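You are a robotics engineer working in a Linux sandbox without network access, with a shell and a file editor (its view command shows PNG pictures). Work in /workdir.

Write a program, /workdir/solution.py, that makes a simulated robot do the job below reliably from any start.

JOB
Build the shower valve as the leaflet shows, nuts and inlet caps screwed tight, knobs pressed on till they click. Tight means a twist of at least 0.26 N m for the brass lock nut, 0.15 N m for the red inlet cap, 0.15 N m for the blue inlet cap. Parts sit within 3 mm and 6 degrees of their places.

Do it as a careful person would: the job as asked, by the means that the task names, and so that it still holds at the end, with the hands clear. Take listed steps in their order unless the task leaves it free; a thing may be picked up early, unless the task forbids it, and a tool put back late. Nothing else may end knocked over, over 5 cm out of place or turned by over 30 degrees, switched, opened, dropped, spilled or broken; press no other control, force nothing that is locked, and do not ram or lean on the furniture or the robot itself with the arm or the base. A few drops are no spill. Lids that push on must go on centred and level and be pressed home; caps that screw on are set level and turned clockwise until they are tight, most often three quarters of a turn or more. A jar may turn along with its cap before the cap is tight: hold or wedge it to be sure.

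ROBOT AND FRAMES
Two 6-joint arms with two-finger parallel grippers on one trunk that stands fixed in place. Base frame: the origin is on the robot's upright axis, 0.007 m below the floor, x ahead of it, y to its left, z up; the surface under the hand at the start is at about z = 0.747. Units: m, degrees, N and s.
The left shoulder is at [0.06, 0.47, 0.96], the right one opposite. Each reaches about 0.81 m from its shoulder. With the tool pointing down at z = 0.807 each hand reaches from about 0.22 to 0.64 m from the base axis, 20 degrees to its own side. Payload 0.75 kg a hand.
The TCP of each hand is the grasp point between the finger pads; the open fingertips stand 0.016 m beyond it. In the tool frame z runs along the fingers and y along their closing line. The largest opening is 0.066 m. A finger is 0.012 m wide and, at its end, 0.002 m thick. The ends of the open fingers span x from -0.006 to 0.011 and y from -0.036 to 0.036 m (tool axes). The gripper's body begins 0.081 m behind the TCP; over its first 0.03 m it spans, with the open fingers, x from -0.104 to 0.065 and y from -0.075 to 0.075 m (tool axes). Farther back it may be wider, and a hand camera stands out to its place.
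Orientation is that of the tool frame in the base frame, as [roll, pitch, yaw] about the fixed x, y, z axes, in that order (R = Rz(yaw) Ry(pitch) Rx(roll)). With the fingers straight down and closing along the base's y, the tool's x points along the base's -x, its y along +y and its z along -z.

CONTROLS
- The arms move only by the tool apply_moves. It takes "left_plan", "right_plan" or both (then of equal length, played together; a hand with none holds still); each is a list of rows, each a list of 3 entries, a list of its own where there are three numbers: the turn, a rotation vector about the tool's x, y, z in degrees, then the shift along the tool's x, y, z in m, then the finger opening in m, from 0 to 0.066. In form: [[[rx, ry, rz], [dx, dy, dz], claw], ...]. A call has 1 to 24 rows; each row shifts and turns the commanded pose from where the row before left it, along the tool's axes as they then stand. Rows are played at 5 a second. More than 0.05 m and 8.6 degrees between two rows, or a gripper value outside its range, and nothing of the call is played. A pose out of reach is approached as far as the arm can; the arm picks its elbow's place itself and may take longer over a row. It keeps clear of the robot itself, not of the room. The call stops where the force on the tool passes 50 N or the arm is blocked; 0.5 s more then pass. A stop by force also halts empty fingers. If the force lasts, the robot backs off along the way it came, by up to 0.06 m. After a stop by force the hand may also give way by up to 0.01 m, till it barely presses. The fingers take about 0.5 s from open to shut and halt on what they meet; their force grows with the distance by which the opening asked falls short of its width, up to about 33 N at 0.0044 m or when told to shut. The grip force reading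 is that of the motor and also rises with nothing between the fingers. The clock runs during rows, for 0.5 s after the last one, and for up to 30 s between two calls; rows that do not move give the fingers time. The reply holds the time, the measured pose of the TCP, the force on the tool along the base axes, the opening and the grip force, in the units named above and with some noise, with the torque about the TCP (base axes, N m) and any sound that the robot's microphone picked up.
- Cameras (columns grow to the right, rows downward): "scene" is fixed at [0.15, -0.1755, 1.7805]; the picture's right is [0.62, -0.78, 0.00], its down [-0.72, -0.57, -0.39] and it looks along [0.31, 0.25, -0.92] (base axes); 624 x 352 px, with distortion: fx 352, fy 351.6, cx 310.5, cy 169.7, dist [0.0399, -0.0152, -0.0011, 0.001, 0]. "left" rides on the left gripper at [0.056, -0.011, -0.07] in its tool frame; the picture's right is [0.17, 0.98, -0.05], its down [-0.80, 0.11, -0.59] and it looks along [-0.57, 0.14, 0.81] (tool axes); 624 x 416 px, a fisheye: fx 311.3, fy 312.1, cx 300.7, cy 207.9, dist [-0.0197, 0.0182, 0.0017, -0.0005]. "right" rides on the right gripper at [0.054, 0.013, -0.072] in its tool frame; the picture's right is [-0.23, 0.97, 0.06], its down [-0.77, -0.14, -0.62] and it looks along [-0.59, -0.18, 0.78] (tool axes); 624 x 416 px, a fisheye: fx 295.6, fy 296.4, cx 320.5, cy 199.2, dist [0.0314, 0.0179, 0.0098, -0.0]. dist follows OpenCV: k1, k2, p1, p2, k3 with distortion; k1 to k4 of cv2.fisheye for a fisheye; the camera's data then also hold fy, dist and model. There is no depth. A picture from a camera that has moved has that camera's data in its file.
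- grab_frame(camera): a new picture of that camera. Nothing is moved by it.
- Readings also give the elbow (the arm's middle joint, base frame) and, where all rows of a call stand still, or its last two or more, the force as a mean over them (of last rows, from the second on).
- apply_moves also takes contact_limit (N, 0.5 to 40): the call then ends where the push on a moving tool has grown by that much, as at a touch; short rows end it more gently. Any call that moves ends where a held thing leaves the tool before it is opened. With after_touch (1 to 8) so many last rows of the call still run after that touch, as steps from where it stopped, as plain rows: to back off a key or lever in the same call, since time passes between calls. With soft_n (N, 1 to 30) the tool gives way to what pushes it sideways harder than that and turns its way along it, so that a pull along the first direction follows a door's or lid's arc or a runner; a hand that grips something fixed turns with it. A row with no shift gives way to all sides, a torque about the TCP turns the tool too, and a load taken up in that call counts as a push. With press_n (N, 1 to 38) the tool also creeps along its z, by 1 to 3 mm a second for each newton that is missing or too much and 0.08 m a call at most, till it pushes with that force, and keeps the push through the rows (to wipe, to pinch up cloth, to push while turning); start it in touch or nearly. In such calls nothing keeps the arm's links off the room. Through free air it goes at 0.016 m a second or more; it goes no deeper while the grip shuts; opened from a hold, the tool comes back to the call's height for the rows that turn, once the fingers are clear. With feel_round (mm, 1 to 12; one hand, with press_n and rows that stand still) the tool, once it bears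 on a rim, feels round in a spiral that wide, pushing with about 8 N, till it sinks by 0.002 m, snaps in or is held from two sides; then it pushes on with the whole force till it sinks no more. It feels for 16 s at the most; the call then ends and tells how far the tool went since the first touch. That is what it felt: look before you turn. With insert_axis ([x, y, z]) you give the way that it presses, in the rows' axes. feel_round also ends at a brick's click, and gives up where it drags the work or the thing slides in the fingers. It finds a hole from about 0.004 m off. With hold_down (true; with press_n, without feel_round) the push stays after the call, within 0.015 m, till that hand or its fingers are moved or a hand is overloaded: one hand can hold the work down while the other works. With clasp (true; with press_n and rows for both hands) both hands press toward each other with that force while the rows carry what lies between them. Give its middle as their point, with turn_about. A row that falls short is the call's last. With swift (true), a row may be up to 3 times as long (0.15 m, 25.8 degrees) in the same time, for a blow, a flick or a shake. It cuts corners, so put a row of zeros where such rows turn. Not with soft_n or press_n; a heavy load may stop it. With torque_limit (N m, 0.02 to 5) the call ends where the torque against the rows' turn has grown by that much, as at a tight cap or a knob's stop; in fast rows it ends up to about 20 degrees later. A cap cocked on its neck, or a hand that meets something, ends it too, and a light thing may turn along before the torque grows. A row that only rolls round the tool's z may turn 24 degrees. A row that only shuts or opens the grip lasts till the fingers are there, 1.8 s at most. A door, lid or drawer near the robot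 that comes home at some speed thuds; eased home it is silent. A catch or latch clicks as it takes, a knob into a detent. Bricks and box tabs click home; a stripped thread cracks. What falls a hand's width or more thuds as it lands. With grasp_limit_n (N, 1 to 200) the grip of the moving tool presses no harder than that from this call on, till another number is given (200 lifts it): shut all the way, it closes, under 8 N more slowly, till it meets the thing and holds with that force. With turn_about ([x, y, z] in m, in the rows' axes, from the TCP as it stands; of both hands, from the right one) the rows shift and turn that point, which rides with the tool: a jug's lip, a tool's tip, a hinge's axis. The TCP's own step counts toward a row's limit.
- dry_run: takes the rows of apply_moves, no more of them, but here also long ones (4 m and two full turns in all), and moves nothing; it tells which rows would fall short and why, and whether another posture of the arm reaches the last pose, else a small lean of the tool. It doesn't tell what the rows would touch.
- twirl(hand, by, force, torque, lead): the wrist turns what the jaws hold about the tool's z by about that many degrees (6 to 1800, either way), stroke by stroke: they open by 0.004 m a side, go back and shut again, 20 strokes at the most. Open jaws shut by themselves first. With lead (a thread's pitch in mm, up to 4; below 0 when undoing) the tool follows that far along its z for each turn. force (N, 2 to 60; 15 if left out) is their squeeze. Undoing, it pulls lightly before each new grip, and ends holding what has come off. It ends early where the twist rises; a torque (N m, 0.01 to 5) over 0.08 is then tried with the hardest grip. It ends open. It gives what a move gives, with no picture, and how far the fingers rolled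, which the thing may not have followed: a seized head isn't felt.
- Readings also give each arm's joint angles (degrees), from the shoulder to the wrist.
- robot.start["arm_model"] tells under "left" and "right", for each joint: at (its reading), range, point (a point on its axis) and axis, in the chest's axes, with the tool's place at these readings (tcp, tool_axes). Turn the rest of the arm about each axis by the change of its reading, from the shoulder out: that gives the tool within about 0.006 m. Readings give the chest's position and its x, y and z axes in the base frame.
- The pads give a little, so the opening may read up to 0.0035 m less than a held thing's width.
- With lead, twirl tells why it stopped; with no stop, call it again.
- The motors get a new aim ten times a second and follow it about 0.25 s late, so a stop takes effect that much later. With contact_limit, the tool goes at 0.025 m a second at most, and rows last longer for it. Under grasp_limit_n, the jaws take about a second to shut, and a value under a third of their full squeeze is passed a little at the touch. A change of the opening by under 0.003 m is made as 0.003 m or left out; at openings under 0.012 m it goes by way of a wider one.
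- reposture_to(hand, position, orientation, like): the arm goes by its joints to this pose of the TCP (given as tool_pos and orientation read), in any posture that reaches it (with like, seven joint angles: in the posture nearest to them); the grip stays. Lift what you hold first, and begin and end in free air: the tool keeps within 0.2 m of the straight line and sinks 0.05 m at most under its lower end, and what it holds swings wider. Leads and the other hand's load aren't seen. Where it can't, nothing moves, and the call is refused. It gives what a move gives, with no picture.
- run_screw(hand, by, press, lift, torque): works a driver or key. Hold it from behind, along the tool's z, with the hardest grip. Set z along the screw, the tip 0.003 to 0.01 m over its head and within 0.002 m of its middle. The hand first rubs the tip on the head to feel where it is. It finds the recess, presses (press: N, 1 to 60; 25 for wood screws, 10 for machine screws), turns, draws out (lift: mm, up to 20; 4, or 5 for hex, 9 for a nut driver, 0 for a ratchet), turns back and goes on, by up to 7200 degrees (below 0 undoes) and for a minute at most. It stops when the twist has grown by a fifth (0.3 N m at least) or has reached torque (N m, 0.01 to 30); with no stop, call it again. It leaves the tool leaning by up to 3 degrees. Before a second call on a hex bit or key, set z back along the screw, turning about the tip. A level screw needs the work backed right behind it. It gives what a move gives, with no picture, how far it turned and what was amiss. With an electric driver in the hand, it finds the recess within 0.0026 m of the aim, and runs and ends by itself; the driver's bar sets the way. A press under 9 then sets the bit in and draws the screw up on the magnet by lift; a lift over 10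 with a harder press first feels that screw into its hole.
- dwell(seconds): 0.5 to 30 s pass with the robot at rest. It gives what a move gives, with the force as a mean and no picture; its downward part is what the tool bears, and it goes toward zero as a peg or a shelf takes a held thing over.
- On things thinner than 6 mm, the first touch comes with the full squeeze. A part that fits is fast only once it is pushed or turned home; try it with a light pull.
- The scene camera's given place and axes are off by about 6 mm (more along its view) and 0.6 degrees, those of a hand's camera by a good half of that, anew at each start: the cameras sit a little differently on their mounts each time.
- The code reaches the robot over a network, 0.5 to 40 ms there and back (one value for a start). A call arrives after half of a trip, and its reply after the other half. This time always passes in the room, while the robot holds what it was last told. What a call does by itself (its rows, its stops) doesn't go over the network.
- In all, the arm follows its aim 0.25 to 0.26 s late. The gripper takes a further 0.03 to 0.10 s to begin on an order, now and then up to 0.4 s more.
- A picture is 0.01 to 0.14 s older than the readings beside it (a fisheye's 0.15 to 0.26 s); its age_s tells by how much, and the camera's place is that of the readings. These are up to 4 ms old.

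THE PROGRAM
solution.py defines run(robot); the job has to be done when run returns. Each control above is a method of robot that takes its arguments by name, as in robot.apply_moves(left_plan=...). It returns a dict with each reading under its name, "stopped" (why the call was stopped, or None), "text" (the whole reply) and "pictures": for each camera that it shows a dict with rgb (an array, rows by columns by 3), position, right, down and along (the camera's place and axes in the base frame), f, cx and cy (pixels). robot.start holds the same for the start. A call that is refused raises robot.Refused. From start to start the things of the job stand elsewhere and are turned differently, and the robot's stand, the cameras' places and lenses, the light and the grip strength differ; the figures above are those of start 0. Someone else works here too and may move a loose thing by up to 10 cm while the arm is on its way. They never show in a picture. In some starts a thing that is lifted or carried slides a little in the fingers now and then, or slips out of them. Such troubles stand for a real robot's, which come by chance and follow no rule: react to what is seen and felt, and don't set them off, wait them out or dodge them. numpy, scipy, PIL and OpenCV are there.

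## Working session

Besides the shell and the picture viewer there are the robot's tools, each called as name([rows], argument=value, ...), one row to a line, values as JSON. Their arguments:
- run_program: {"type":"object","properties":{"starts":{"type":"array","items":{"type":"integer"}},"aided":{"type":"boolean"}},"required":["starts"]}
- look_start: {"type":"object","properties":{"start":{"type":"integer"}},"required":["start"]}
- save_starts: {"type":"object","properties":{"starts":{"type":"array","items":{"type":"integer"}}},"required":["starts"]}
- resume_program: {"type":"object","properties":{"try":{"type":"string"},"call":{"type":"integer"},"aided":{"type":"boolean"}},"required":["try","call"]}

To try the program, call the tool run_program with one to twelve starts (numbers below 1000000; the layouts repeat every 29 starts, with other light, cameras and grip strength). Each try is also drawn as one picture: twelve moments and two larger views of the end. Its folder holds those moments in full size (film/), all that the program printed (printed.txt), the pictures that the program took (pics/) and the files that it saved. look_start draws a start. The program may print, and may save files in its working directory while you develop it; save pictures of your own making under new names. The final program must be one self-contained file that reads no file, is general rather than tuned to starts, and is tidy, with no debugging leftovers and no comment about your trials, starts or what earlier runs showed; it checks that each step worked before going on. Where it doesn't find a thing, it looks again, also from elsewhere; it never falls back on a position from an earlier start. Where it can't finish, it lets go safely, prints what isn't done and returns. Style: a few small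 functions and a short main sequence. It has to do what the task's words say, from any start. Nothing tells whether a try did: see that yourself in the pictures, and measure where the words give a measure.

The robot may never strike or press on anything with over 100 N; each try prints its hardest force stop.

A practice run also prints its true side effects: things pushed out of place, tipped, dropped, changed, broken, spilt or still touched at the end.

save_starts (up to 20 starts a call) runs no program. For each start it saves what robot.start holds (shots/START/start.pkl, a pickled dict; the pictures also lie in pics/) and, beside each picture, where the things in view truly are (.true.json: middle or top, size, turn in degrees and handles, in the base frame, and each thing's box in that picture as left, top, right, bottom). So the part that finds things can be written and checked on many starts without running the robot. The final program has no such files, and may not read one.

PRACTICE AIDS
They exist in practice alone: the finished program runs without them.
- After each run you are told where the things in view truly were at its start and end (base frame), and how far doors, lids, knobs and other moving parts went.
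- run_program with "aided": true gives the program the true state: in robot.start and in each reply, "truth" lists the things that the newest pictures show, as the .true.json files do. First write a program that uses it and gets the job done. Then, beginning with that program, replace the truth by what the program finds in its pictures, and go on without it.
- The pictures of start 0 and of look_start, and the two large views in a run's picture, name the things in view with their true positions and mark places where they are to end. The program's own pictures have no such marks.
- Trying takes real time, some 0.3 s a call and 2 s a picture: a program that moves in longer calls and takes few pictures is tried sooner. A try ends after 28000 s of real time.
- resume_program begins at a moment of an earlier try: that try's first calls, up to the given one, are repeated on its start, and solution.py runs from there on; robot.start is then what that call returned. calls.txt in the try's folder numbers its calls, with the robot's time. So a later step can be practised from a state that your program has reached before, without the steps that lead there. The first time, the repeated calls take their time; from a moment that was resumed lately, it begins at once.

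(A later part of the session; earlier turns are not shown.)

View /workdir/tmp/scenes0.png

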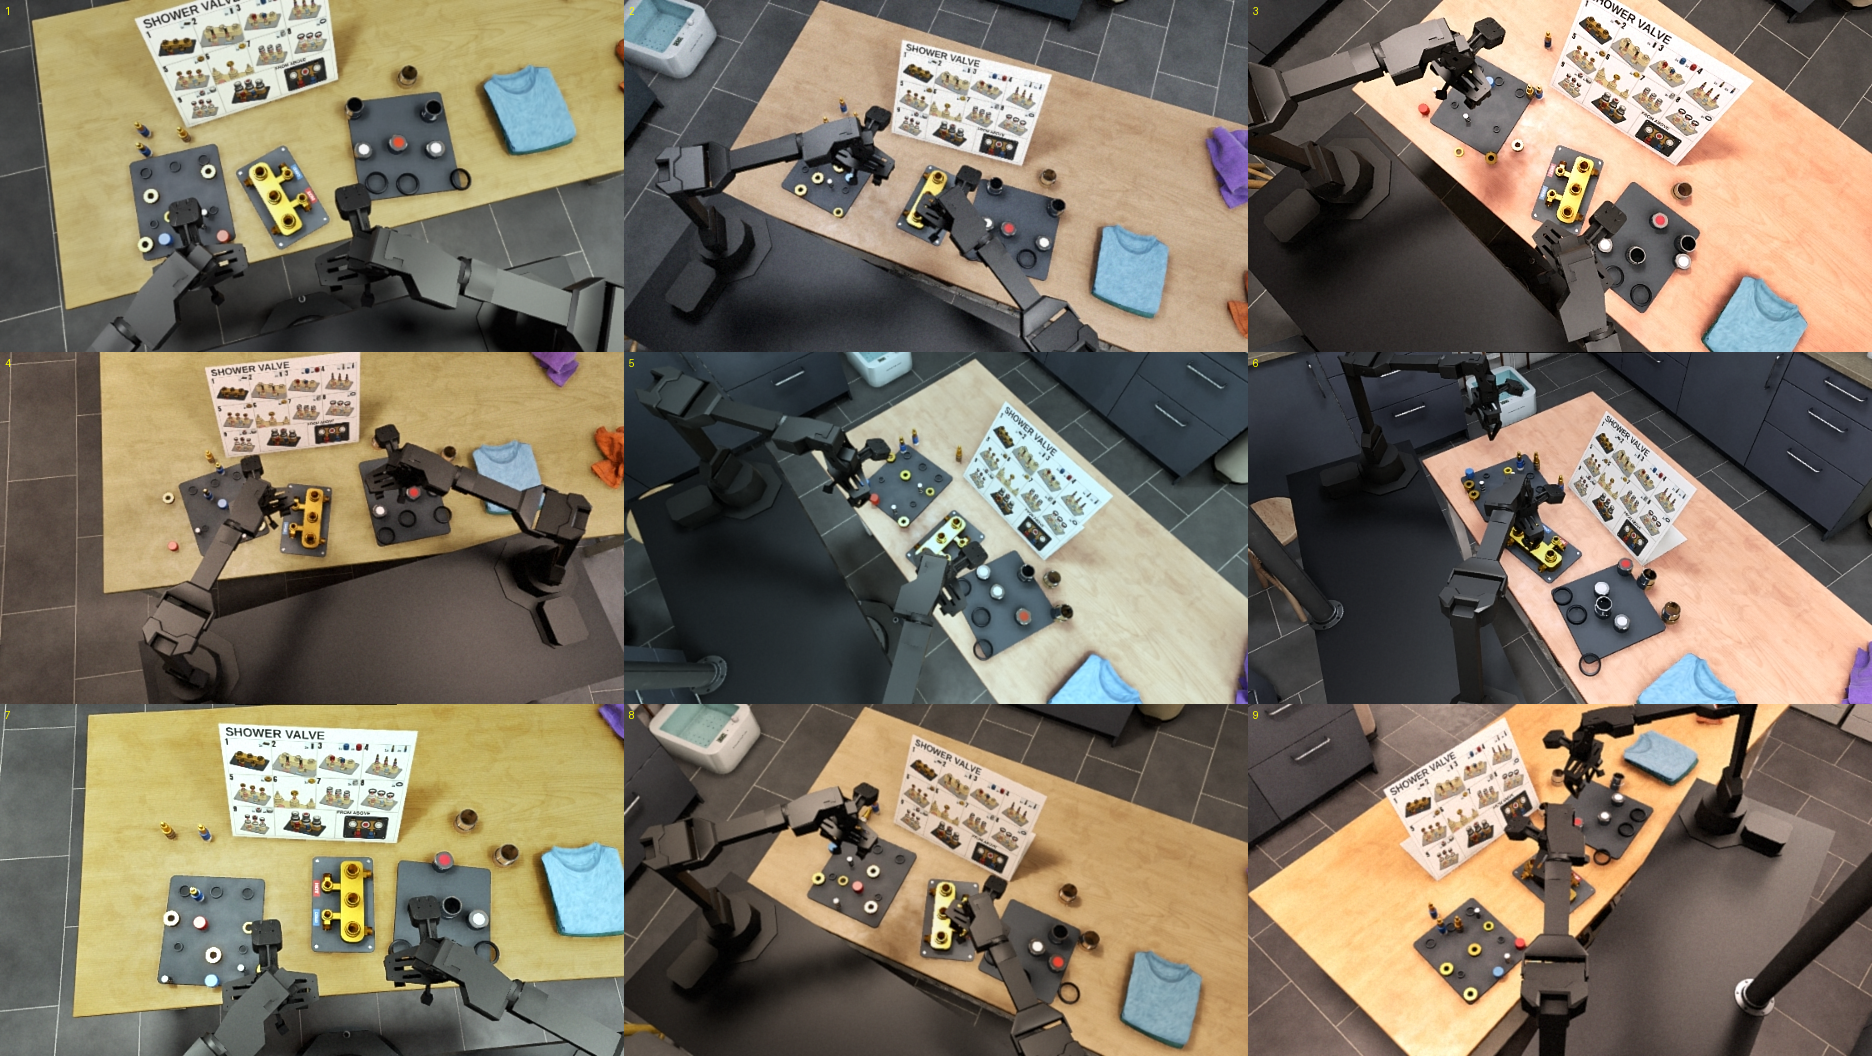

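View /workdir/tmp/scenes1.png

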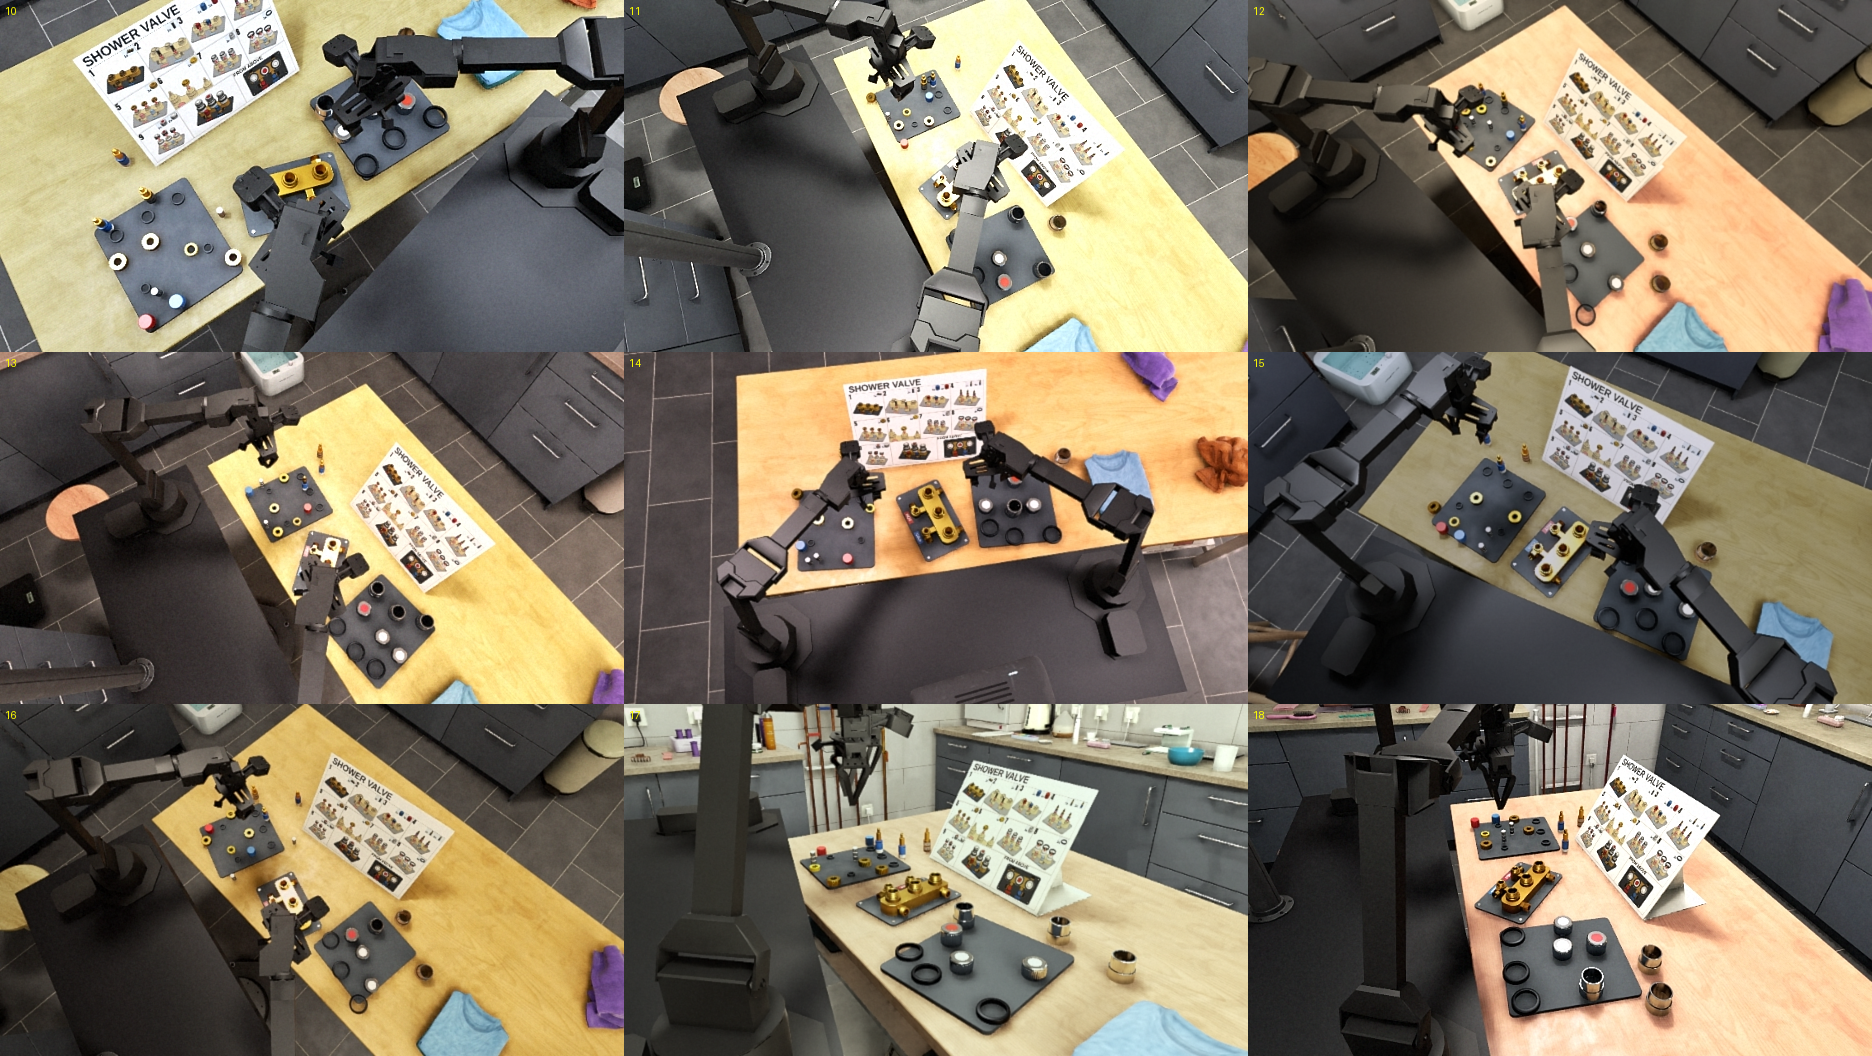

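```bash
cd /workdir && cat > tmp/stats.py <<'E'
import json,pickle,numpy as np,collections
D=collections.defaultdict(list)
for s in range(40):
    seen={}
    for c in ['scene','left','right']:
        for t in json.load(open(f'shots/{s}/pics/000_{c}.true.json'))['things']:
            seen[(t['name'],tuple(t.get('centre',t.get('top',[0]))))]=t
    d=pickle.load(open(f'shots/{s}/start.pkl','rb'))
    b=[t for t in seen.values() if 'body' in t['name']]
    p=d['pictures']
    am=d['arm_model']
    print(s,len(seen),b and (b[0]['centre'],b[0]['size'],b[0]['yaw'],b[0]['foot_top_z']),'sh',am['left']['point'][1],'scene',np.round(p['scene']['position'],2),p['scene']['f'],p['scene']['rgb'].shape[:2],p['left']['f'],p['right']['f'],p['left']['rgb'].shape[:2],p['left']['model'])
    for t in seen.values(): D[t['name']].append((s,t))
for n,l in D.items():
    c=np.array([t['centre'] for s,t in l]); z=np.array([t['size'] for s,t in l])
    print(n,len(l),c.min(0),c.max(0),'size',z.min(0),z.max(0),'tilt',set(t['tilt'] for s,t in l), set(k for s,t in l for k in t))
E
python3 tmp/stats.py
```

```text
0 16 ([0.425, 0.056, 0.775], [0.219, 0.139, 0.056], -16.0, [0.747, 0.803]) sh [0.06, 0.47, 0.0] scene [ 0.15 -0.18  1.78] 352.0 (352, 624) 311.3 295.6 (416, 624) fisheye
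1 16 ([0.482, -0.028, 0.777], [0.233, 0.148, 0.059], 16.0, [0.748, 0.807]) sh [0.06, 0.47, 0.0] scene [ 0.25 -0.02  1.81] 433.2 (352, 624) 287.5 273.5 (416, 624) fisheye
2 16 ([0.433, 0.048, 0.777], [0.226, 0.144, 0.057], 0.0, [0.748, 0.805]) sh [0.06, 0.47, 0.0] scene [-0.05 -0.15  2.09] 482.1 (352, 624) 289.0 312.3 (416, 624) fisheye
3 16 ([0.437, 0.067, 0.777], [0.219, 0.139, 0.056], -156.0, [0.749, 0.805]) sh [0.06, 0.47, 0.0] scene [ 0.25 -0.01  1.8 ] 386.8 (352, 624) 315.7 306.2 (416, 624) fisheye
4 16 ([0.4, 0.084, 0.767], [0.22, 0.14, 0.056], 159.0, [0.739, 0.795]) sh [0.06, 0.47, 0.0] scene [0.03 0.19 2.18] 491.8 (352, 624) 305.5 316.2 (416, 624) fisheye
5 16 ([0.504, -0.01, 0.765], [0.242, 0.154, 0.062], 13.0, [0.734, 0.796]) sh [0.06, 0.47, 0.0] scene [ 0.28 -0.33  1.78] 328.5 (352, 624) 295.7 295.9 (416, 624) fisheye
6 16 ([0.419, 0.008, 0.776], [0.245, 0.156, 0.062], 110.0, [0.745, 0.807]) sh [0.06, 0.47, 0.0] scene [ 0.1  -0.8   1.94] 452.2 (352, 624) 288.2 321.8 (416, 624) fisheye
7 16 ([0.543, -0.003, 0.77], [0.242, 0.154, 0.062], 173.0, [0.739, 0.8]) sh [0.06, 0.47, 0.0] scene [0.27 0.1  1.9 ] 482.1 (352, 624) 316.9 291.0 (416, 624) fisheye
8 16 ([0.416, 0.008, 0.779], [0.248, 0.158, 0.063], 27.0, [0.748, 0.811]) sh [0.06, 0.47, 0.0] scene [-0.01 -0.23  2.1 ] 482.1 (352, 624) 316.6 299.6 (416, 624) fisheye
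9 16 ([0.386, -0.086, 0.766], [0.22, 0.14, 0.056], -15.0, [0.739, 0.794]) sh [0.06, 0.47, 0.0] scene [-0.01  0.6   1.91] 486.9 (352, 624) 276.8 296.1 (416, 624) fisheye
10 16 ([0.426, -0.038, 0.779], [0.237, 0.15, 0.06], -119.0, [0.748, 0.809]) sh [0.06, 0.47, 0.0] scene [0.17 0.17 1.82] 487.9 (352, 624) 299.3 310.8 (416, 624) fisheye
11 16 ([0.396, -0.068, 0.76], [0.224, 0.142, 0.057], -168.0, [0.732, 0.789]) sh [0.06, 0.47, 0.0] scene [ 0.17 -0.32  1.77] 334.5 (352, 624) 289.4 291.2 (416, 624) fisheye
12 16 ([0.473, 0.03, 0.774], [0.241, 0.153, 0.061], 164.0, [0.743, 0.805]) sh [0.06, 0.47, 0.0] scene [ 0.18 -0.28  1.82] 334.0 (352, 624) 293.8 285.3 (416, 624) fisheye
13 16 ([0.43, 0.037, 0.775], [0.242, 0.154, 0.062], -135.0, [0.744, 0.806]) sh [0.06, 0.47, 0.0] scene [ 0.25 -0.21  1.84] 316.9 (352, 624) 293.2 317.4 (416, 624) fisheye
14 16 ([0.37, -0.02, 0.769], [0.244, 0.155, 0.062], -164.0, [0.738, 0.8]) sh [0.06, 0.47, 0.0] scene [-0.12  0.07  2.17] 472.6 (352, 624) 298.8 322.8 (416, 624) fisheye
15 16 ([0.353, 0.149, 0.768], [0.242, 0.154, 0.062], 163.0, [0.737, 0.798]) sh [0.06, 0.47, 0.0] scene [0.02 0.01 1.79] 384.4 (352, 624) 308.6 300.3 (416, 624) fisheye
16 16 ([0.421, 0.108, 0.768], [0.223, 0.142, 0.057], -98.0, [0.74, 0.797]) sh [0.06, 0.47, 0.0] scene [ 0.32 -0.16  1.81] 325.3 (352, 624) 292.0 300.9 (416, 624) fisheye
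17 16 ([0.424, 0.049, 0.763], [0.221, 0.141, 0.056], -156.0, [0.735, 0.791]) sh [0.06, 0.47, 0.0] scene [ 0.13 -0.9   1.24] 467.8 (352, 624) 309.6 307.2 (416, 624) fisheye
18 16 ([0.344, 0.028, 0.762], [0.233, 0.148, 0.059], -135.0, [0.732, 0.791]) sh [0.06, 0.47, 0.0] scene [ 0.16 -0.79  1.39] 389.2 (352, 624) 306.7 286.6 (416, 624) fisheye
19 16 ([0.458, 0.107, 0.778], [0.242, 0.154, 0.062], -178.0, [0.747, 0.809]) sh [0.06, 0.47, 0.0] scene [0.13 0.4  2.12] 467.1 (352, 624) 281.6 305.5 (416, 624) fisheye
20 16 ([0.448, 0.101, 0.762], [0.224, 0.142, 0.057], -168.0, [0.733, 0.79]) sh [0.06, 0.47, 0.0] scene [0.03 0.35 2.16] 467.9 (352, 624) 301.9 318.0 (416, 624) fisheye
21 16 ([0.472, -0.057, 0.776], [0.231, 0.147, 0.059], -23.0, [0.747, 0.805]) sh [0.06, 0.47, 0.0] scene [ 0.17 -0.27  1.85] 477.3 (352, 624) 281.5 312.6 (416, 624) fisheye
22 16 ([0.372, 0.139, 0.78], [0.247, 0.157, 0.063], -81.0, [0.749, 0.811]) sh [0.06, 0.47, 0.0] scene [ 0.21 -0.15  1.87] 385.5 (352, 624) 276.2 285.6 (416, 624) fisheye
23 16 ([0.443, 0.016, 0.767], [0.245, 0.156, 0.062], -73.0, [0.736, 0.798]) sh [0.06, 0.47, 0.0] scene [ 0.17 -0.28  1.76] 308.3 (352, 624) 300.6 302.6 (416, 624) fisheye
24 16 ([0.505, 0.073, 0.769], [0.246, 0.157, 0.063], -169.0, [0.738, 0.801]) sh [0.06, 0.47, 0.0] scene [ 0.33 -0.08  1.83] 465.5 (352, 624) 295.4 288.8 (416, 624) fisheye
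25 16 ([0.526, 0.036, 0.778], [0.229, 0.145, 0.058], 173.0, [0.749, 0.807]) sh [0.06, 0.47, 0.0] scene [0.12 0.33 2.14] 477.3 (352, 624) 306.9 306.6 (416, 624) fisheye
26 16 ([0.432, 0.077, 0.765], [0.24, 0.153, 0.061], -168.0, [0.734, 0.795]) sh [0.06, 0.47, 0.0] scene [-0.02 -0.11  2.16] 477.3 (352, 624) 315.5 322.5 (416, 624) fisheye
27 16 ([0.464, 0.008, 0.762], [0.229, 0.145, 0.058], -178.0, [0.733, 0.791]) sh [0.06, 0.47, 0.0] scene [ 0.24 -0.15  1.84] 456.8 (352, 624) 308.5 312.0 (416, 624) fisheye
28 16 ([0.429, -0.029, 0.779], [0.23, 0.146, 0.059], -79.0, [0.749, 0.808]) sh [0.06, 0.47, 0.0] scene [ 0.07 -0.36  2.09] 482.1 (352, 624) 294.5 304.6 (416, 624) fisheye
29 16 ([0.425, 0.056, 0.775], [0.219, 0.139, 0.056], -16.0, [0.747, 0.803]) sh [0.06, 0.47, 0.0] scene [0.32 0.8  1.4 ] 390.6 (352, 624) 292.1 306.8 (416, 624) fisheye
30 16 ([0.482, -0.028, 0.777], [0.233, 0.148, 0.059], 16.0, [0.748, 0.807]) sh [0.06, 0.47, 0.0] scene [ 0.32 -0.16  1.82] 404.7 (352, 624) 307.6 286.6 (416, 624) fisheye
31 16 ([0.433, 0.048, 0.777], [0.226, 0.144, 0.057], 0.0, [0.748, 0.805]) sh [0.06, 0.47, 0.0] scene [-0.1  -1.05  2.06] 472.6 (352, 624) 304.2 297.2 (416, 624) fisheye
32 16 ([0.437, 0.067, 0.777], [0.219, 0.139, 0.056], -156.0, [0.749, 0.805]) sh [0.06, 0.47, 0.0] scene [ 0.11 -0.19  2.1 ] 467.9 (352, 624) 284.0 309.0 (416, 624) fisheye
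33 16 ([0.4, 0.084, 0.767], [0.22, 0.14, 0.056], 159.0, [0.739, 0.795]) sh [0.06, 0.47, 0.0] scene [0.26 0.93 1.32] 417.2 (352, 624) 311.1 328.1 (416, 624) fisheye
34 16 ([0.504, -0.01, 0.765], [0.242, 0.154, 0.062], 13.0, [0.734, 0.796]) sh [0.06, 0.47, 0.0] scene [ 0.18 -0.13  1.8 ] 431.1 (352, 624) 295.8 294.1 (416, 624) fisheye
35 16 ([0.419, 0.008, 0.776], [0.245, 0.156, 0.062], 110.0, [0.745, 0.807]) sh [0.06, 0.47, 0.0] scene [ 0.27 -0.82  1.44] 361.1 (352, 624) 311.9 309.3 (416, 624) fisheye
36 16 ([0.543, -0.003, 0.77], [0.242, 0.154, 0.062], 173.0, [0.739, 0.8]) sh [0.06, 0.47, 0.0] scene [0.25 0.06 1.9 ] 486.9 (352, 624) 295.1 309.0 (416, 624) fisheye
37 16 ([0.416, 0.008, 0.779], [0.248, 0.158, 0.063], 27.0, [0.748, 0.811]) sh [0.06, 0.47, 0.0] scene [-0.02  0.07  2.12] 482.1 (352, 624) 303.1 298.6 (416, 624) fisheye
38 16 ([0.386, -0.086, 0.766], [0.22, 0.14, 0.056], -15.0, [0.739, 0.794]) sh [0.06, 0.47, 0.0] scene [0.34 0.48 1.64] 356.6 (352, 624) 284.4 310.4 (416, 624) fisheye
39 16 ([0.426, -0.038, 0.779], [0.237, 0.15, 0.06], -119.0, [0.748, 0.809]) sh [0.06, 0.47, 0.0] scene [-0.02  0.96  2.21] 467.9 (352, 624) 289.9 324.5 (416, 624) fisheye
shower valve body 40 [ 0.344 -0.086  0.76 ] [0.543 0.149 0.78 ] size [0.219 0.139 0.056] [0.248 0.158 0.063] tilt {0} {'tilt', 'name', 'size', 'foot_top_z', 'box', 'centre', 'yaw'}
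flow cartridge 80 [0.432 0.183 0.747] [0.782 0.507 0.799] size [0.02  0.02  0.073] [0.023 0.023 0.082] tilt {0, 90} {'tilt', 'name', 'size', 'foot_top_z', 'box', 'centre', 'yaw'}
chrome sleeve 120 [ 0.356 -0.527  0.754] [0.736 0.    0.781] size [0.045 0.045 0.044] [0.051 0.051 0.049] tilt {0, 12, 13, 15} {'tilt', 'name', 'size', 'foot_top_z', 'box', 'centre', 'yaw'}
trim ring 120 [ 0.227 -0.472  0.745] [ 0.471 -0.05   0.763] size [0.054 0.054 0.009] [0.061 0.061 0.01 ] tilt {0, 8, 9, 12, 13, 15, 16} {'tilt', 'name', 'size', 'foot_top_z', 'box', 'centre', 'yaw'}
thermostat cartridge 40 [0.481 0.176 0.759] [0.773 0.536 0.797] size [0.02  0.02  0.073] [0.023 0.023 0.082] tilt {0, 90} {'tilt', 'name', 'size', 'foot_top_z', 'box', 'centre', 'yaw'}
temperature stop ring 40 [0.236 0.139 0.746] [0.57  0.464 0.764] size [0.026 0.026 0.01 ] [0.029 0.029 0.012] tilt {0} {'tilt', 'name', 'size', 'foot_top_z', 'box', 'centre', 'yaw'}
inlet strainer 80 [0.238 0.108 0.752] [0.618 0.523 0.78 ] size [0.013 0.013 0.039] [0.014 0.014 0.044] tilt {0} {'tilt', 'name', 'size', 'foot_top_z', 'box', 'centre', 'yaw'}
brass lock nut 80 [0.241 0.137 0.744] [0.639 0.534 0.766] size [0.033 0.033 0.015] [0.037 0.037 0.017] tilt {0, 17, 20, 21, 22} {'tilt', 'name', 'size', 'foot_top_z', 'box', 'centre', 'yaw'}
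flow knob 40 [ 0.344 -0.365  0.754] [ 0.582 -0.041  0.773] size [0.041 0.041 0.026] [0.047 0.047 0.029] tilt {0} {'tilt', 'name', 'size', 'foot_top_z', 'box', 'centre', 'yaw'}
```

look_start(start=7)

```text
time: 0.0
left_tool_pos: [0.3145, 0.1635, 1.0368]
left_orientation: [179.4, -0.5, 180.0]
left_wrist_force: [-0.9, 0.1, 0.9]
left_moment: [-0.03, 0.0, -0.01]
left_width: 0.0659
left_grip_force: 0.0
left_joint angles: [50.3, 8.1, 0.0, 84.1, 0.0, 88.5, 50.2]
left_elbow: [0.1251, 0.392, 1.2489]
right_tool_pos: [0.3382, -0.1058, 0.9936]
right_orientation: [-179.3, -0.5, -179.9]
right_wrist_force: [-1.2, 0.3, -0.9]
right_moment: [0.0, 0.01, 0.0]
right_width: 0.0659
right_grip_force: 0.0
right_joint angles: [52.7, 20.8, 0.0, 74.1, 0.0, 85.9, 52.6]
right_elbow: [0.1578, -0.3408, 1.2191]
chest position: [0.0, 0.0001, 0.9601]
chest axes: [[1.0, 0.0, 0.0], [0.0, 1.0, 0.0], [0.0, 0.0, 1.0]]
pictures: runs/003_start7/pics/000_scene.png, runs/003_start7/pics/000_right.png, runs/003_start7/pics/000_left.png
```

```bash
cd /workdir && cat > tmp/stats2.py <<'E'
import json,pickle,numpy as np,collections
for s in range(40):
    T=json.load(open(f'shots/{s}/pics/000_scene.true.json'))['things']
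    o=[(t['name'],t['tilt'],t['centre']) for t in T if t['tilt']]
    if o: print(s,o)
for s in (0,29,1,30):
    T=json.load(open(f'shots/{s}/pics/000_scene.true.json'))['things']
    print(s,[t['centre'] for t in T])
E
python3 tmp/stats2.py; python3 -c "
from PIL import Image, ImageDraw
W=Image.new('RGB',(624*3,352*4))
for i in range(10):
    s=19+i
    im=Image.open(f'shots/{s}/pics/000_scene.png').convert('RGB'); ImageDraw.Draw(im).text((5,5),str(s),fill='yellow')
    W.paste(im,(624*(i%3),352*(i//3)))
W.paste(Image.open('runs/003_start7/pics/000_scene.png'),(624,352*3))
W.save(f'tmp/scenes2.png')
"
```

```text
1 [('trim ring', 16, [0.411, -0.472, 0.76])]
3 [('brass lock nut', 21, [0.351, 0.276, 0.762])]
5 [('chrome sleeve', 15, [0.674, -0.389, 0.764])]
6 [('chrome sleeve', 13, [0.652, -0.261, 0.774]), ('trim ring', 12, [0.375, -0.411, 0.756])]
7 [('trim ring', 15, [0.408, -0.124, 0.751])]
8 [('thermostat cartridge', 90, [0.561, 0.424, 0.759])]
9 [('trim ring', 12, [0.305, -0.237, 0.749]), ('chrome sleeve', 15, [0.538, -0.289, 0.766]), ('chrome sleeve', 13, [0.405, -0.527, 0.765])]
11 [('brass lock nut', 17, [0.297, 0.356, 0.744])]
12 [('trim ring', 12, [0.27, -0.369, 0.754])]
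14 [('brass lock nut', 22, [0.522, 0.396, 0.753])]
15 [('brass lock nut', 17, [0.334, 0.534, 0.75])]
16 [('trim ring', 13, [0.426, -0.259, 0.75])]
23 [('flow cartridge', 90, [0.623, 0.298, 0.747]), ('trim ring', 8, [0.368, -0.412, 0.746])]
24 [('trim ring', 9, [0.431, -0.365, 0.748])]
28 [('chrome sleeve', 13, [0.628, -0.304, 0.777]), ('brass lock nut', 20, [0.277, 0.299, 0.763])]
30 [('trim ring', 16, [0.411, -0.472, 0.76])]
32 [('brass lock nut', 21, [0.351, 0.276, 0.762])]
34 [('chrome sleeve', 15, [0.675, -0.39, 0.764])]
35 [('chrome sleeve', 12, [0.653, -0.26, 0.774]), ('trim ring', 12, [0.375, -0.411, 0.756])]
36 [('trim ring', 15, [0.408, -0.124, 0.751])]
37 [('thermostat cartridge', 90, [0.563, 0.424, 0.759])]
38 [('trim ring', 12, [0.305, -0.237, 0.749]), ('chrome sleeve', 15, [0.538, -0.289, 0.766]), ('chrome sleeve', 13, [0.405, -0.527, 0.765])]
0 [[0.425, 0.056, 0.775], [0.682, 0.405, 0.784], [0.416, -0.236, 0.778], [0.357, -0.177, 0.76], [0.635, 0.36, 0.792], [0.642, -0.321, 0.769], [0.314, -0.253, 0.76], [0.657, 0.249, 0.784], [0.49, -0.384, 0.778], [0.3, -0.323, 0.76], [0.417, 0.398, 0.761], [0.465, 0.261, 0.775], [0.486, 0.364, 0.775], [0.441, 0.307, 0.763], [0.47, -0.185, 0.769], [0.4, 0.243, 0.763]]
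29 [[0.425, 0.056, 0.775], [0.682, 0.405, 0.784], [0.416, -0.236, 0.778], [0.357, -0.177, 0.76], [0.635, 0.36, 0.792], [0.642, -0.321, 0.769], [0.314, -0.253, 0.76], [0.657, 0.249, 0.784], [0.49, -0.384, 0.778], [0.3, -0.323, 0.76], [0.417, 0.398, 0.761], [0.465, 0.261, 0.775], [0.486, 0.364, 0.775], [0.441, 0.307, 0.763], [0.47, -0.185, 0.769], [0.4, 0.243, 0.763]]
1 [[0.482, -0.028, 0.777], [0.678, 0.279, 0.786], [0.654, -0.261, 0.779], [0.454, -0.265, 0.761], [0.693, 0.176, 0.786], [0.708, -0.424, 0.771], [0.432, -0.34, 0.761], [0.731, 0.274, 0.786], [0.597, -0.451, 0.779], [0.411, -0.472, 0.76], [0.497, 0.25, 0.762], [0.454, 0.176, 0.777], [0.481, 0.162, 0.777], [0.559, 0.285, 0.764], [0.54, -0.254, 0.77], [0.444, 0.318, 0.764]]
30 [[0.482, -0.028, 0.777], [0.678, 0.279, 0.786], [0.654, -0.261, 0.779], [0.454, -0.265, 0.761], [0.693, 0.176, 0.786], [0.708, -0.424, 0.771], [0.432, -0.34, 0.761], [0.73, 0.273, 0.786], [0.597, -0.451, 0.779], [0.411, -0.472, 0.76], [0.498, 0.25, 0.762], [0.454, 0.176, 0.777], [0.481, 0.162, 0.777], [0.559, 0.285, 0.764], [0.54, -0.254, 0.77], [0.445, 0.317, 0.764]]
```

View /workdir/tmp/scenes2.png

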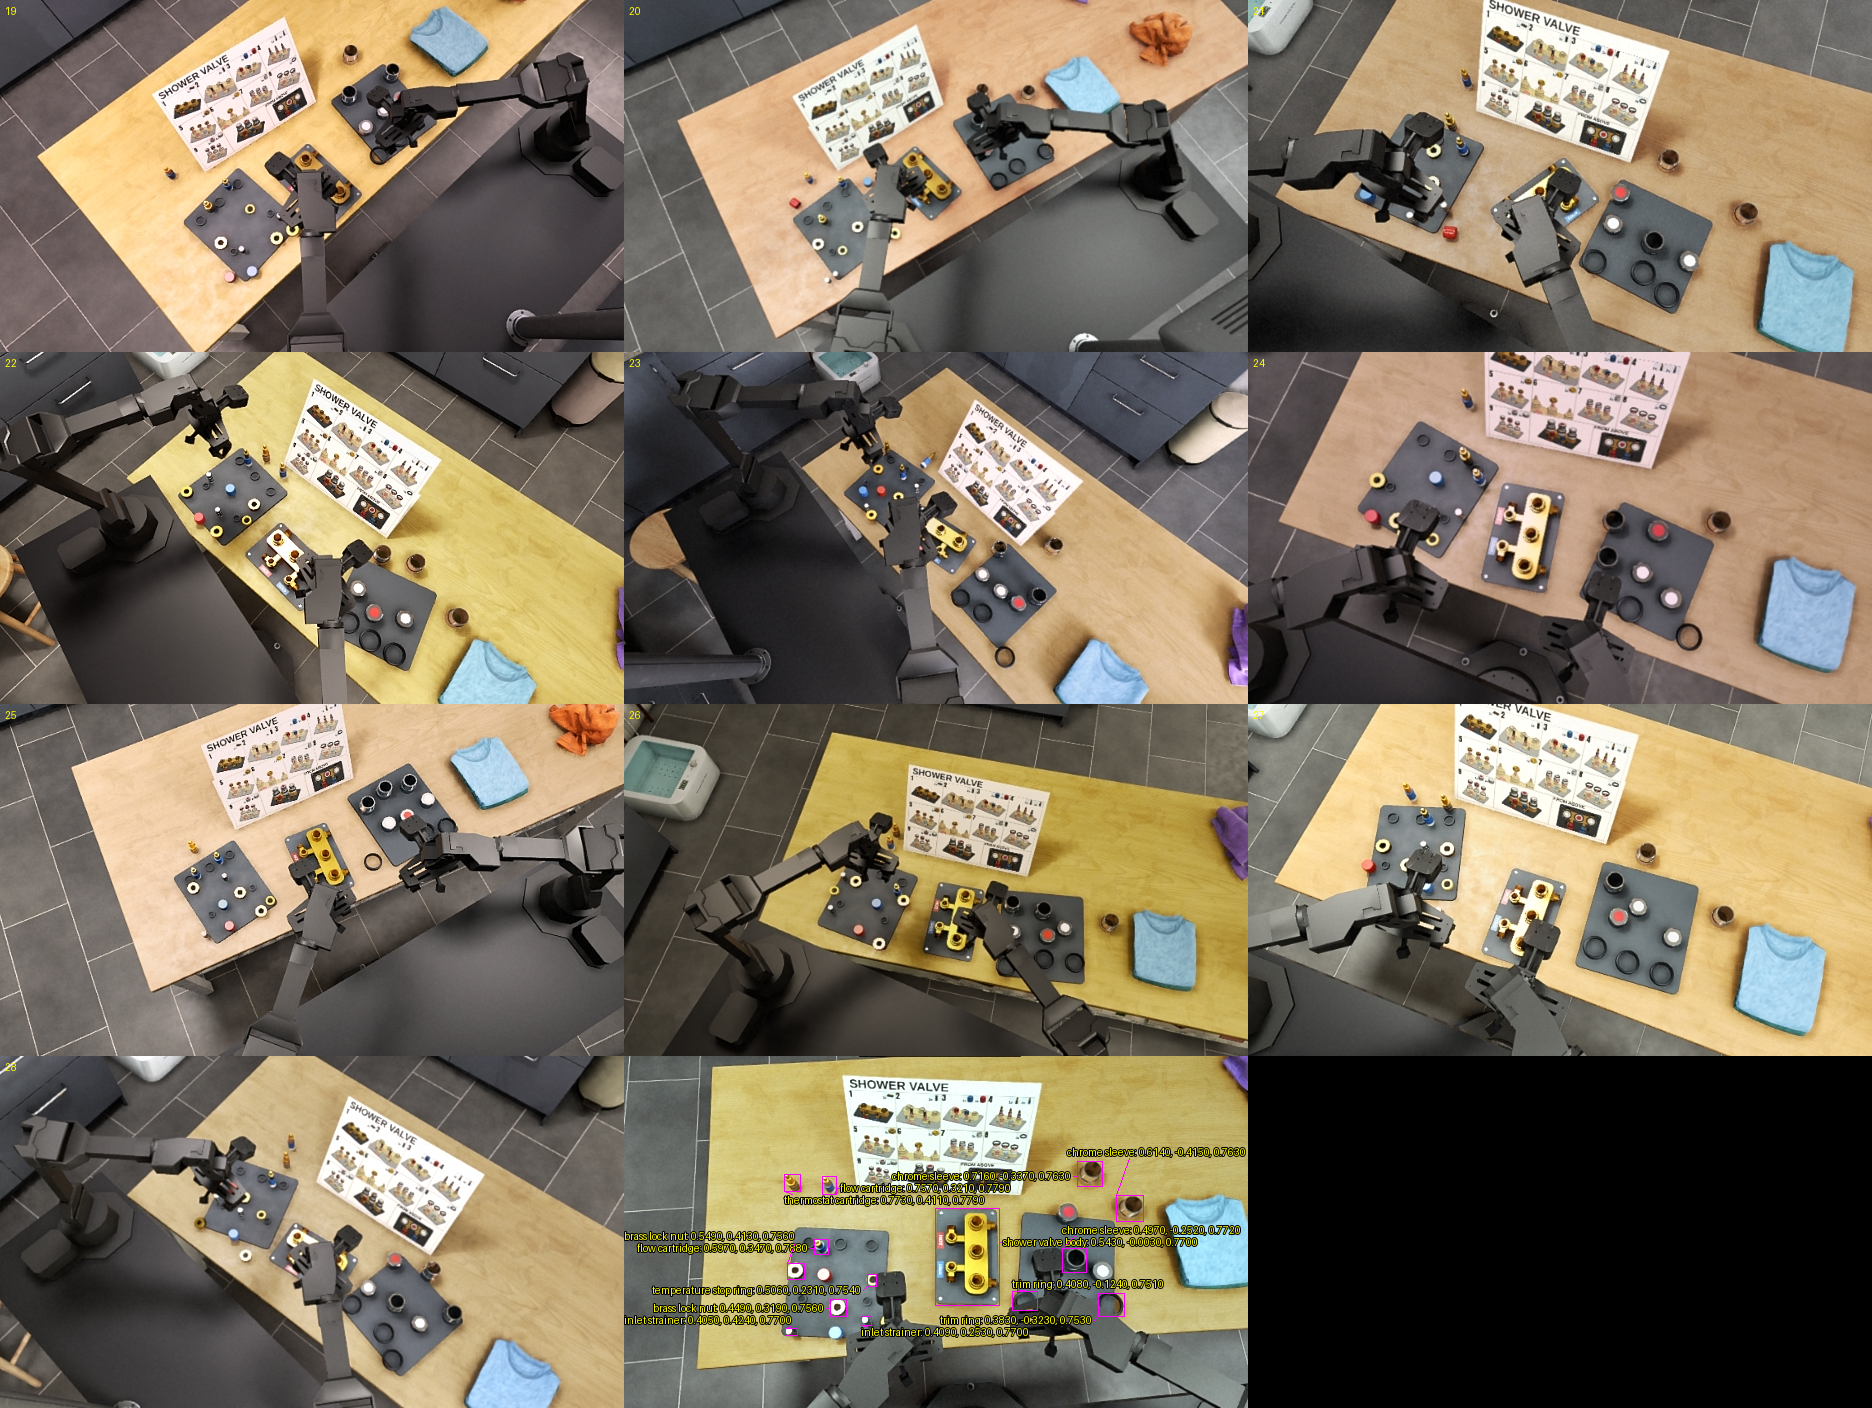

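```bash
cd /workdir && cat > solution.py <<'E'
import time, pickle
import numpy as np
from scipy.spatial.transform import Rotation as Rot

def pose(r, h):
    return np.array(r[h+'_tool_pos']), Rot.from_euler('xyz', r[h+'_orientation'], degrees=True).as_matrix()

def rows(p0,R0,p1,R1,claw,step=0.04,ang=7):
    rv=Rot.from_matrix(R0.T@R1).as_rotvec()
    n=max(1,int(np.ceil(np.linalg.norm(p1-p0)/step)),int(np.ceil(np.degrees(np.linalg.norm(rv))/ang)))
    out=[];R=R0
    for i in range(n):
        out.append([list(np.degrees(rv/n)),list(R.T@(p1-p0)/n),claw])
        R=R@Rot.from_rotvec(rv/n).as_matrix()
    return out

def run(robot):
    print([a for a in dir(robot) if not a.startswith('_')])
    r=robot.start
    print(r.get('truth'))
    D=np.diag([-1.,1,-1])
    def show(r,h,tag):
        print(tag,r['time'],r[h+'_tool_pos'],r[h+'_orientation'],r[h+'_wrist_force'],r['stopped'],list(r.get('pictures',{})))
    t=time.time()
    p,R=pose(r,'right')
    r=robot.apply_moves(right_plan=rows(p,R,np.array([0.35,-0.3,0.95]),D,0.066))
    print(time.time()-t); print(r['text']); print(r.keys())
    for i in range(3):
        r=robot.apply_moves(right_plan=[[[0,0,0],[0,0,0],0.066]]); show(r,'right','zero')
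    for i in range(6):
        r=robot.apply_moves(right_plan=[[[0,0,0],[0.001,0,0],0.066]]); show(r,'right','x+1')
    for i in range(8):
        r=robot.apply_moves(right_plan=[[[0,0,0],[-0.001,0,0],0.066]]); show(r,'right','x-1')
    for i in range(8):
        r=robot.apply_moves(right_plan=[[[0,0,0],[0,0.001,0],0.066]]); show(r,'right','y+1')
    for i in range(8):
        r=robot.apply_moves(right_plan=[[[0,0,0],[0,-0.001,0],0.066]]); show(r,'right','y-1')
    for i in range(8):
        r=robot.apply_moves(right_plan=[[[0,0,0],[0,0,0.001],0.066]]); show(r,'right','z+1')
    for i in range(8):
        r=robot.apply_moves(right_plan=[[[0,0,0],[0,0,-0.001],0.066]]); show(r,'right','z-1')
    print('moves',time.time()-t);t=time.time()
    r=robot.grab_frame(camera='right'); print(time.time()-t); print(r['text'], r.keys())
    print(r.get('truth'))
    r=robot.grab_frame(camera='scene'); print(time.time()-t)
    p,R=pose(robot.start,'left')
    for q,pitch in [([0.5,0.1,1.0],-20),([0.55,0.1,1.0],-20),([0.55,-0.02,1.0],-20),([0.53,0.1,0.92],-20),([0.53,0.0,0.92],-20),([0.42,0.056,0.9],0),([0.42,0.056,0.85],0)]:
        R1=Rot.from_euler('y',pitch,degrees=True).as_matrix()@D
        r=robot.apply_moves(left_plan=rows(p,R,np.array(q),R1,0.066)); p,R=np.array(q),R1
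        show(r,'left',str(q))
        robot.grab_frame(camera='left')
    print(time.time()-t)
E
```

```text
(no output)
```

run_program(starts=[0], aided=true)

```text
start 0: the program ran to its end; ended at 46 s after 66 calls; force stops 0; side effects: none; picture: runs/004_start0/film.png
truly, at the start (base frame, m): shower valve body middle [0.425, 0.056, 0.775], turned -16.0 degrees; flow cartridge middle [0.682, 0.405, 0.784], turned -157.0 degrees; chrome sleeve middle [0.416, -0.236, 0.778], turned 49.0 degrees; trim ring middle [0.357, -0.177, 0.76], turned -148.0 degrees; thermostat cartridge middle [0.635, 0.36, 0.792], turned -172.0 degrees; chrome sleeve middle [0.642, -0.321, 0.769], turned 0.0 degrees; trim ring middle [0.314, -0.253, 0.76], turned -167.0 degrees; flow cartridge middle [0.657, 0.249, 0.784], turned -14.0 degrees; chrome sleeve middle [0.49, -0.384, 0.778], turned 104.0 degrees; trim ring middle [0.3, -0.323, 0.76], turned -73.0 degrees; temperature stop ring middle [0.417, 0.398, 0.761], turned -18.0 degrees; inlet strainer middle [0.465, 0.261, 0.775], turned 91.0 degrees; inlet strainer middle [0.486, 0.364, 0.775], turned 51.0 degrees; brass lock nut middle [0.441, 0.307, 0.763], turned 52.0 degrees; flow knob middle [0.47, -0.185, 0.769], turned 83.0 degrees; brass lock nut middle [0.4, 0.243, 0.763], turned -112.0 degrees
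truly, at the end (base frame, m): shower valve body middle [0.425, 0.056, 0.775], turned -16.0 degrees; flow cartridge middle [0.682, 0.405, 0.784], turned -157.0 degrees; chrome sleeve middle [0.416, -0.236, 0.778], turned 49.0 degrees; trim ring middle [0.357, -0.177, 0.76], turned -148.0 degrees; thermostat cartridge middle [0.635, 0.36, 0.792], turned -172.0 degrees; chrome sleeve middle [0.642, -0.321, 0.769], turned 0.0 degrees; trim ring middle [0.314, -0.253, 0.76], turned -167.0 degrees; flow cartridge middle [0.657, 0.249, 0.784], turned -14.0 degrees; chrome sleeve middle [0.49, -0.384, 0.778], turned 104.0 degrees; trim ring middle [0.3, -0.323, 0.76], turned -73.0 degrees; temperature stop ring middle [0.417, 0.398, 0.761], turned -18.0 degrees; inlet strainer middle [0.465, 0.261, 0.775], turned 91.0 degrees; inlet strainer middle [0.486, 0.364, 0.775], turned 51.0 degrees; brass lock nut middle [0.441, 0.307, 0.763], turned 52.0 degrees; flow knob middle [0.47, -0.185, 0.769], turned 83.0 degrees; brass lock nut middle [0.4, 0.243, 0.763], turned -112.0 degrees
': -148.0, 'tilt': 0, 'foot_top_z': [0.756, 0.765]}, {'name': 'thermostat cartridge', 'centre': [0.635, 0.36, 0.792], 'size': [0.02, 0.02, 0.073], 'yaw': -172.0, 'tilt': 0, 'foot_top_z': [0.756, 0.828]}, {'name': 'chrome sleeve', 'centre': [0.642, -0.321, 0.769], 'size': [0.045, 0.045, 0.044], 'yaw': 0.0, 'tilt': 0, 'foot_top_z': [0.747, 0.791]}, {'name': 'trim ring', 'centre': [0.314, -0.253, 0.76], 'size': [0.054, 0.054, 0.009], 'yaw': -167.0, 'tilt': 0, 'foot_top_z': [0.756, 0.765]}, {'name': 'flow cartridge', 'centre': [0.657, 0.249, 0.784], 'size': [0.02, 0.02, 0.073], 'yaw': -14.0, 'tilt': 0, 'foot_top_z': [0.747, 0.82]}, {'name': 'chrome sleeve', 'centre': [0.49, -0.384, 0.778], 'size': [0.045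, 0.045, 0.044], 'yaw': 104.0, 'tilt': 0, 'foot_top_z': [0.756, 0.799]}, {'name': 'trim ring', 'centre': [0.3, -0.323, 0.76], 'size': [0.054, 0.054, 0.009], 'yaw': -73.0, 'tilt': 0, 'foot_top_z': [0.756, 0.765]}, {'name': 'temperature stop ring', 'centre': [0.417, 0.398, 0.761], 'size': [0.026, 0.026, 0.01], 'yaw': -18.0, 'tilt': 0, 'foot_top_z': [0.756, 0.766]}, {'name': 'inlet strainer', 'centre': [0.465, 0.261, 0.775], 'size': [0.013, 0.013, 0.039], 'yaw': 91.0, 'tilt': 0, 'foot_top_z': [0.756, 0.795]}, {'name': 'inlet strainer', 'centre': [0.486, 0.364, 0.775], 'size': [0.013, 0.013, 0.039], 'yaw': 51.0, 'tilt': 0, 'foot_top_z': [0.756, 0.795]}, {'name': 'brass lock nut', 'centre': [0.441, 0.307, 0.763], 'size': [0.033, 0.033, 0.015], 'yaw': 52.0, 'tilt': 0, 'foot_top_z': [0.756, 0.771]}, {'name': 'flow knob', 'centre': [0.47, -0.185, 0.769], 'size': [0.041, 0.041, 0.026], 'yaw': 83.0, 'tilt': 0, 'foot_top_z': [0.756, 0.782]}, {'name': 'brass lock nut', 'centre': [0.4, 0.243, 0.763], 'size': [0.033, 0.033, 0.015], 'yaw': -112.0, 'tilt': 0, 'foot_top_z': [0.756, 0.771]}]
1.254991054534912
[0.5, 0.1, 1.0] 39.1 [0.497, 0.102, 1.002] [179.7, 19.7, -179.9] [-5.0, 5.4, -2.2] None []
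[0.55, 0.1, 1.0] 40.1 [0.548, 0.1, 1.0036] [-179.9, 20.3, -179.8] [-4.4, 4.8, -2.0] None []
[0.55, -0.02, 1.0] 40.8 [0.5484, 0.0997, 1.0009] [179.9, 20.0, -179.7] [-4.0, 3.3, -0.9] None []
[0.53, 0.1, 0.92] 42.3 [0.5279, 0.2187, 0.9032] [178.9, 18.4, -180.0] [6.3, -4.1, 0.1] None []
[0.53, 0.0, 0.92] 43.4 [0.5276, 0.1231, 0.9202] [-180.0, 19.9, 180.0] [-5.0, 4.3, -0.3] None []
[0.42, 0.056, 0.9] 44.7 [0.4192, 0.1723, 0.8893] [179.1, -0.5, 179.8] [4.6, -3.3, -1.0] None []
[0.42, 0.056, 0.85] 45.6 [0.4205, 0.1739, 0.8579] [-179.8, 0.7, 179.8] [0.7, -1.5, 2.0] None []
11.775847673416138
```

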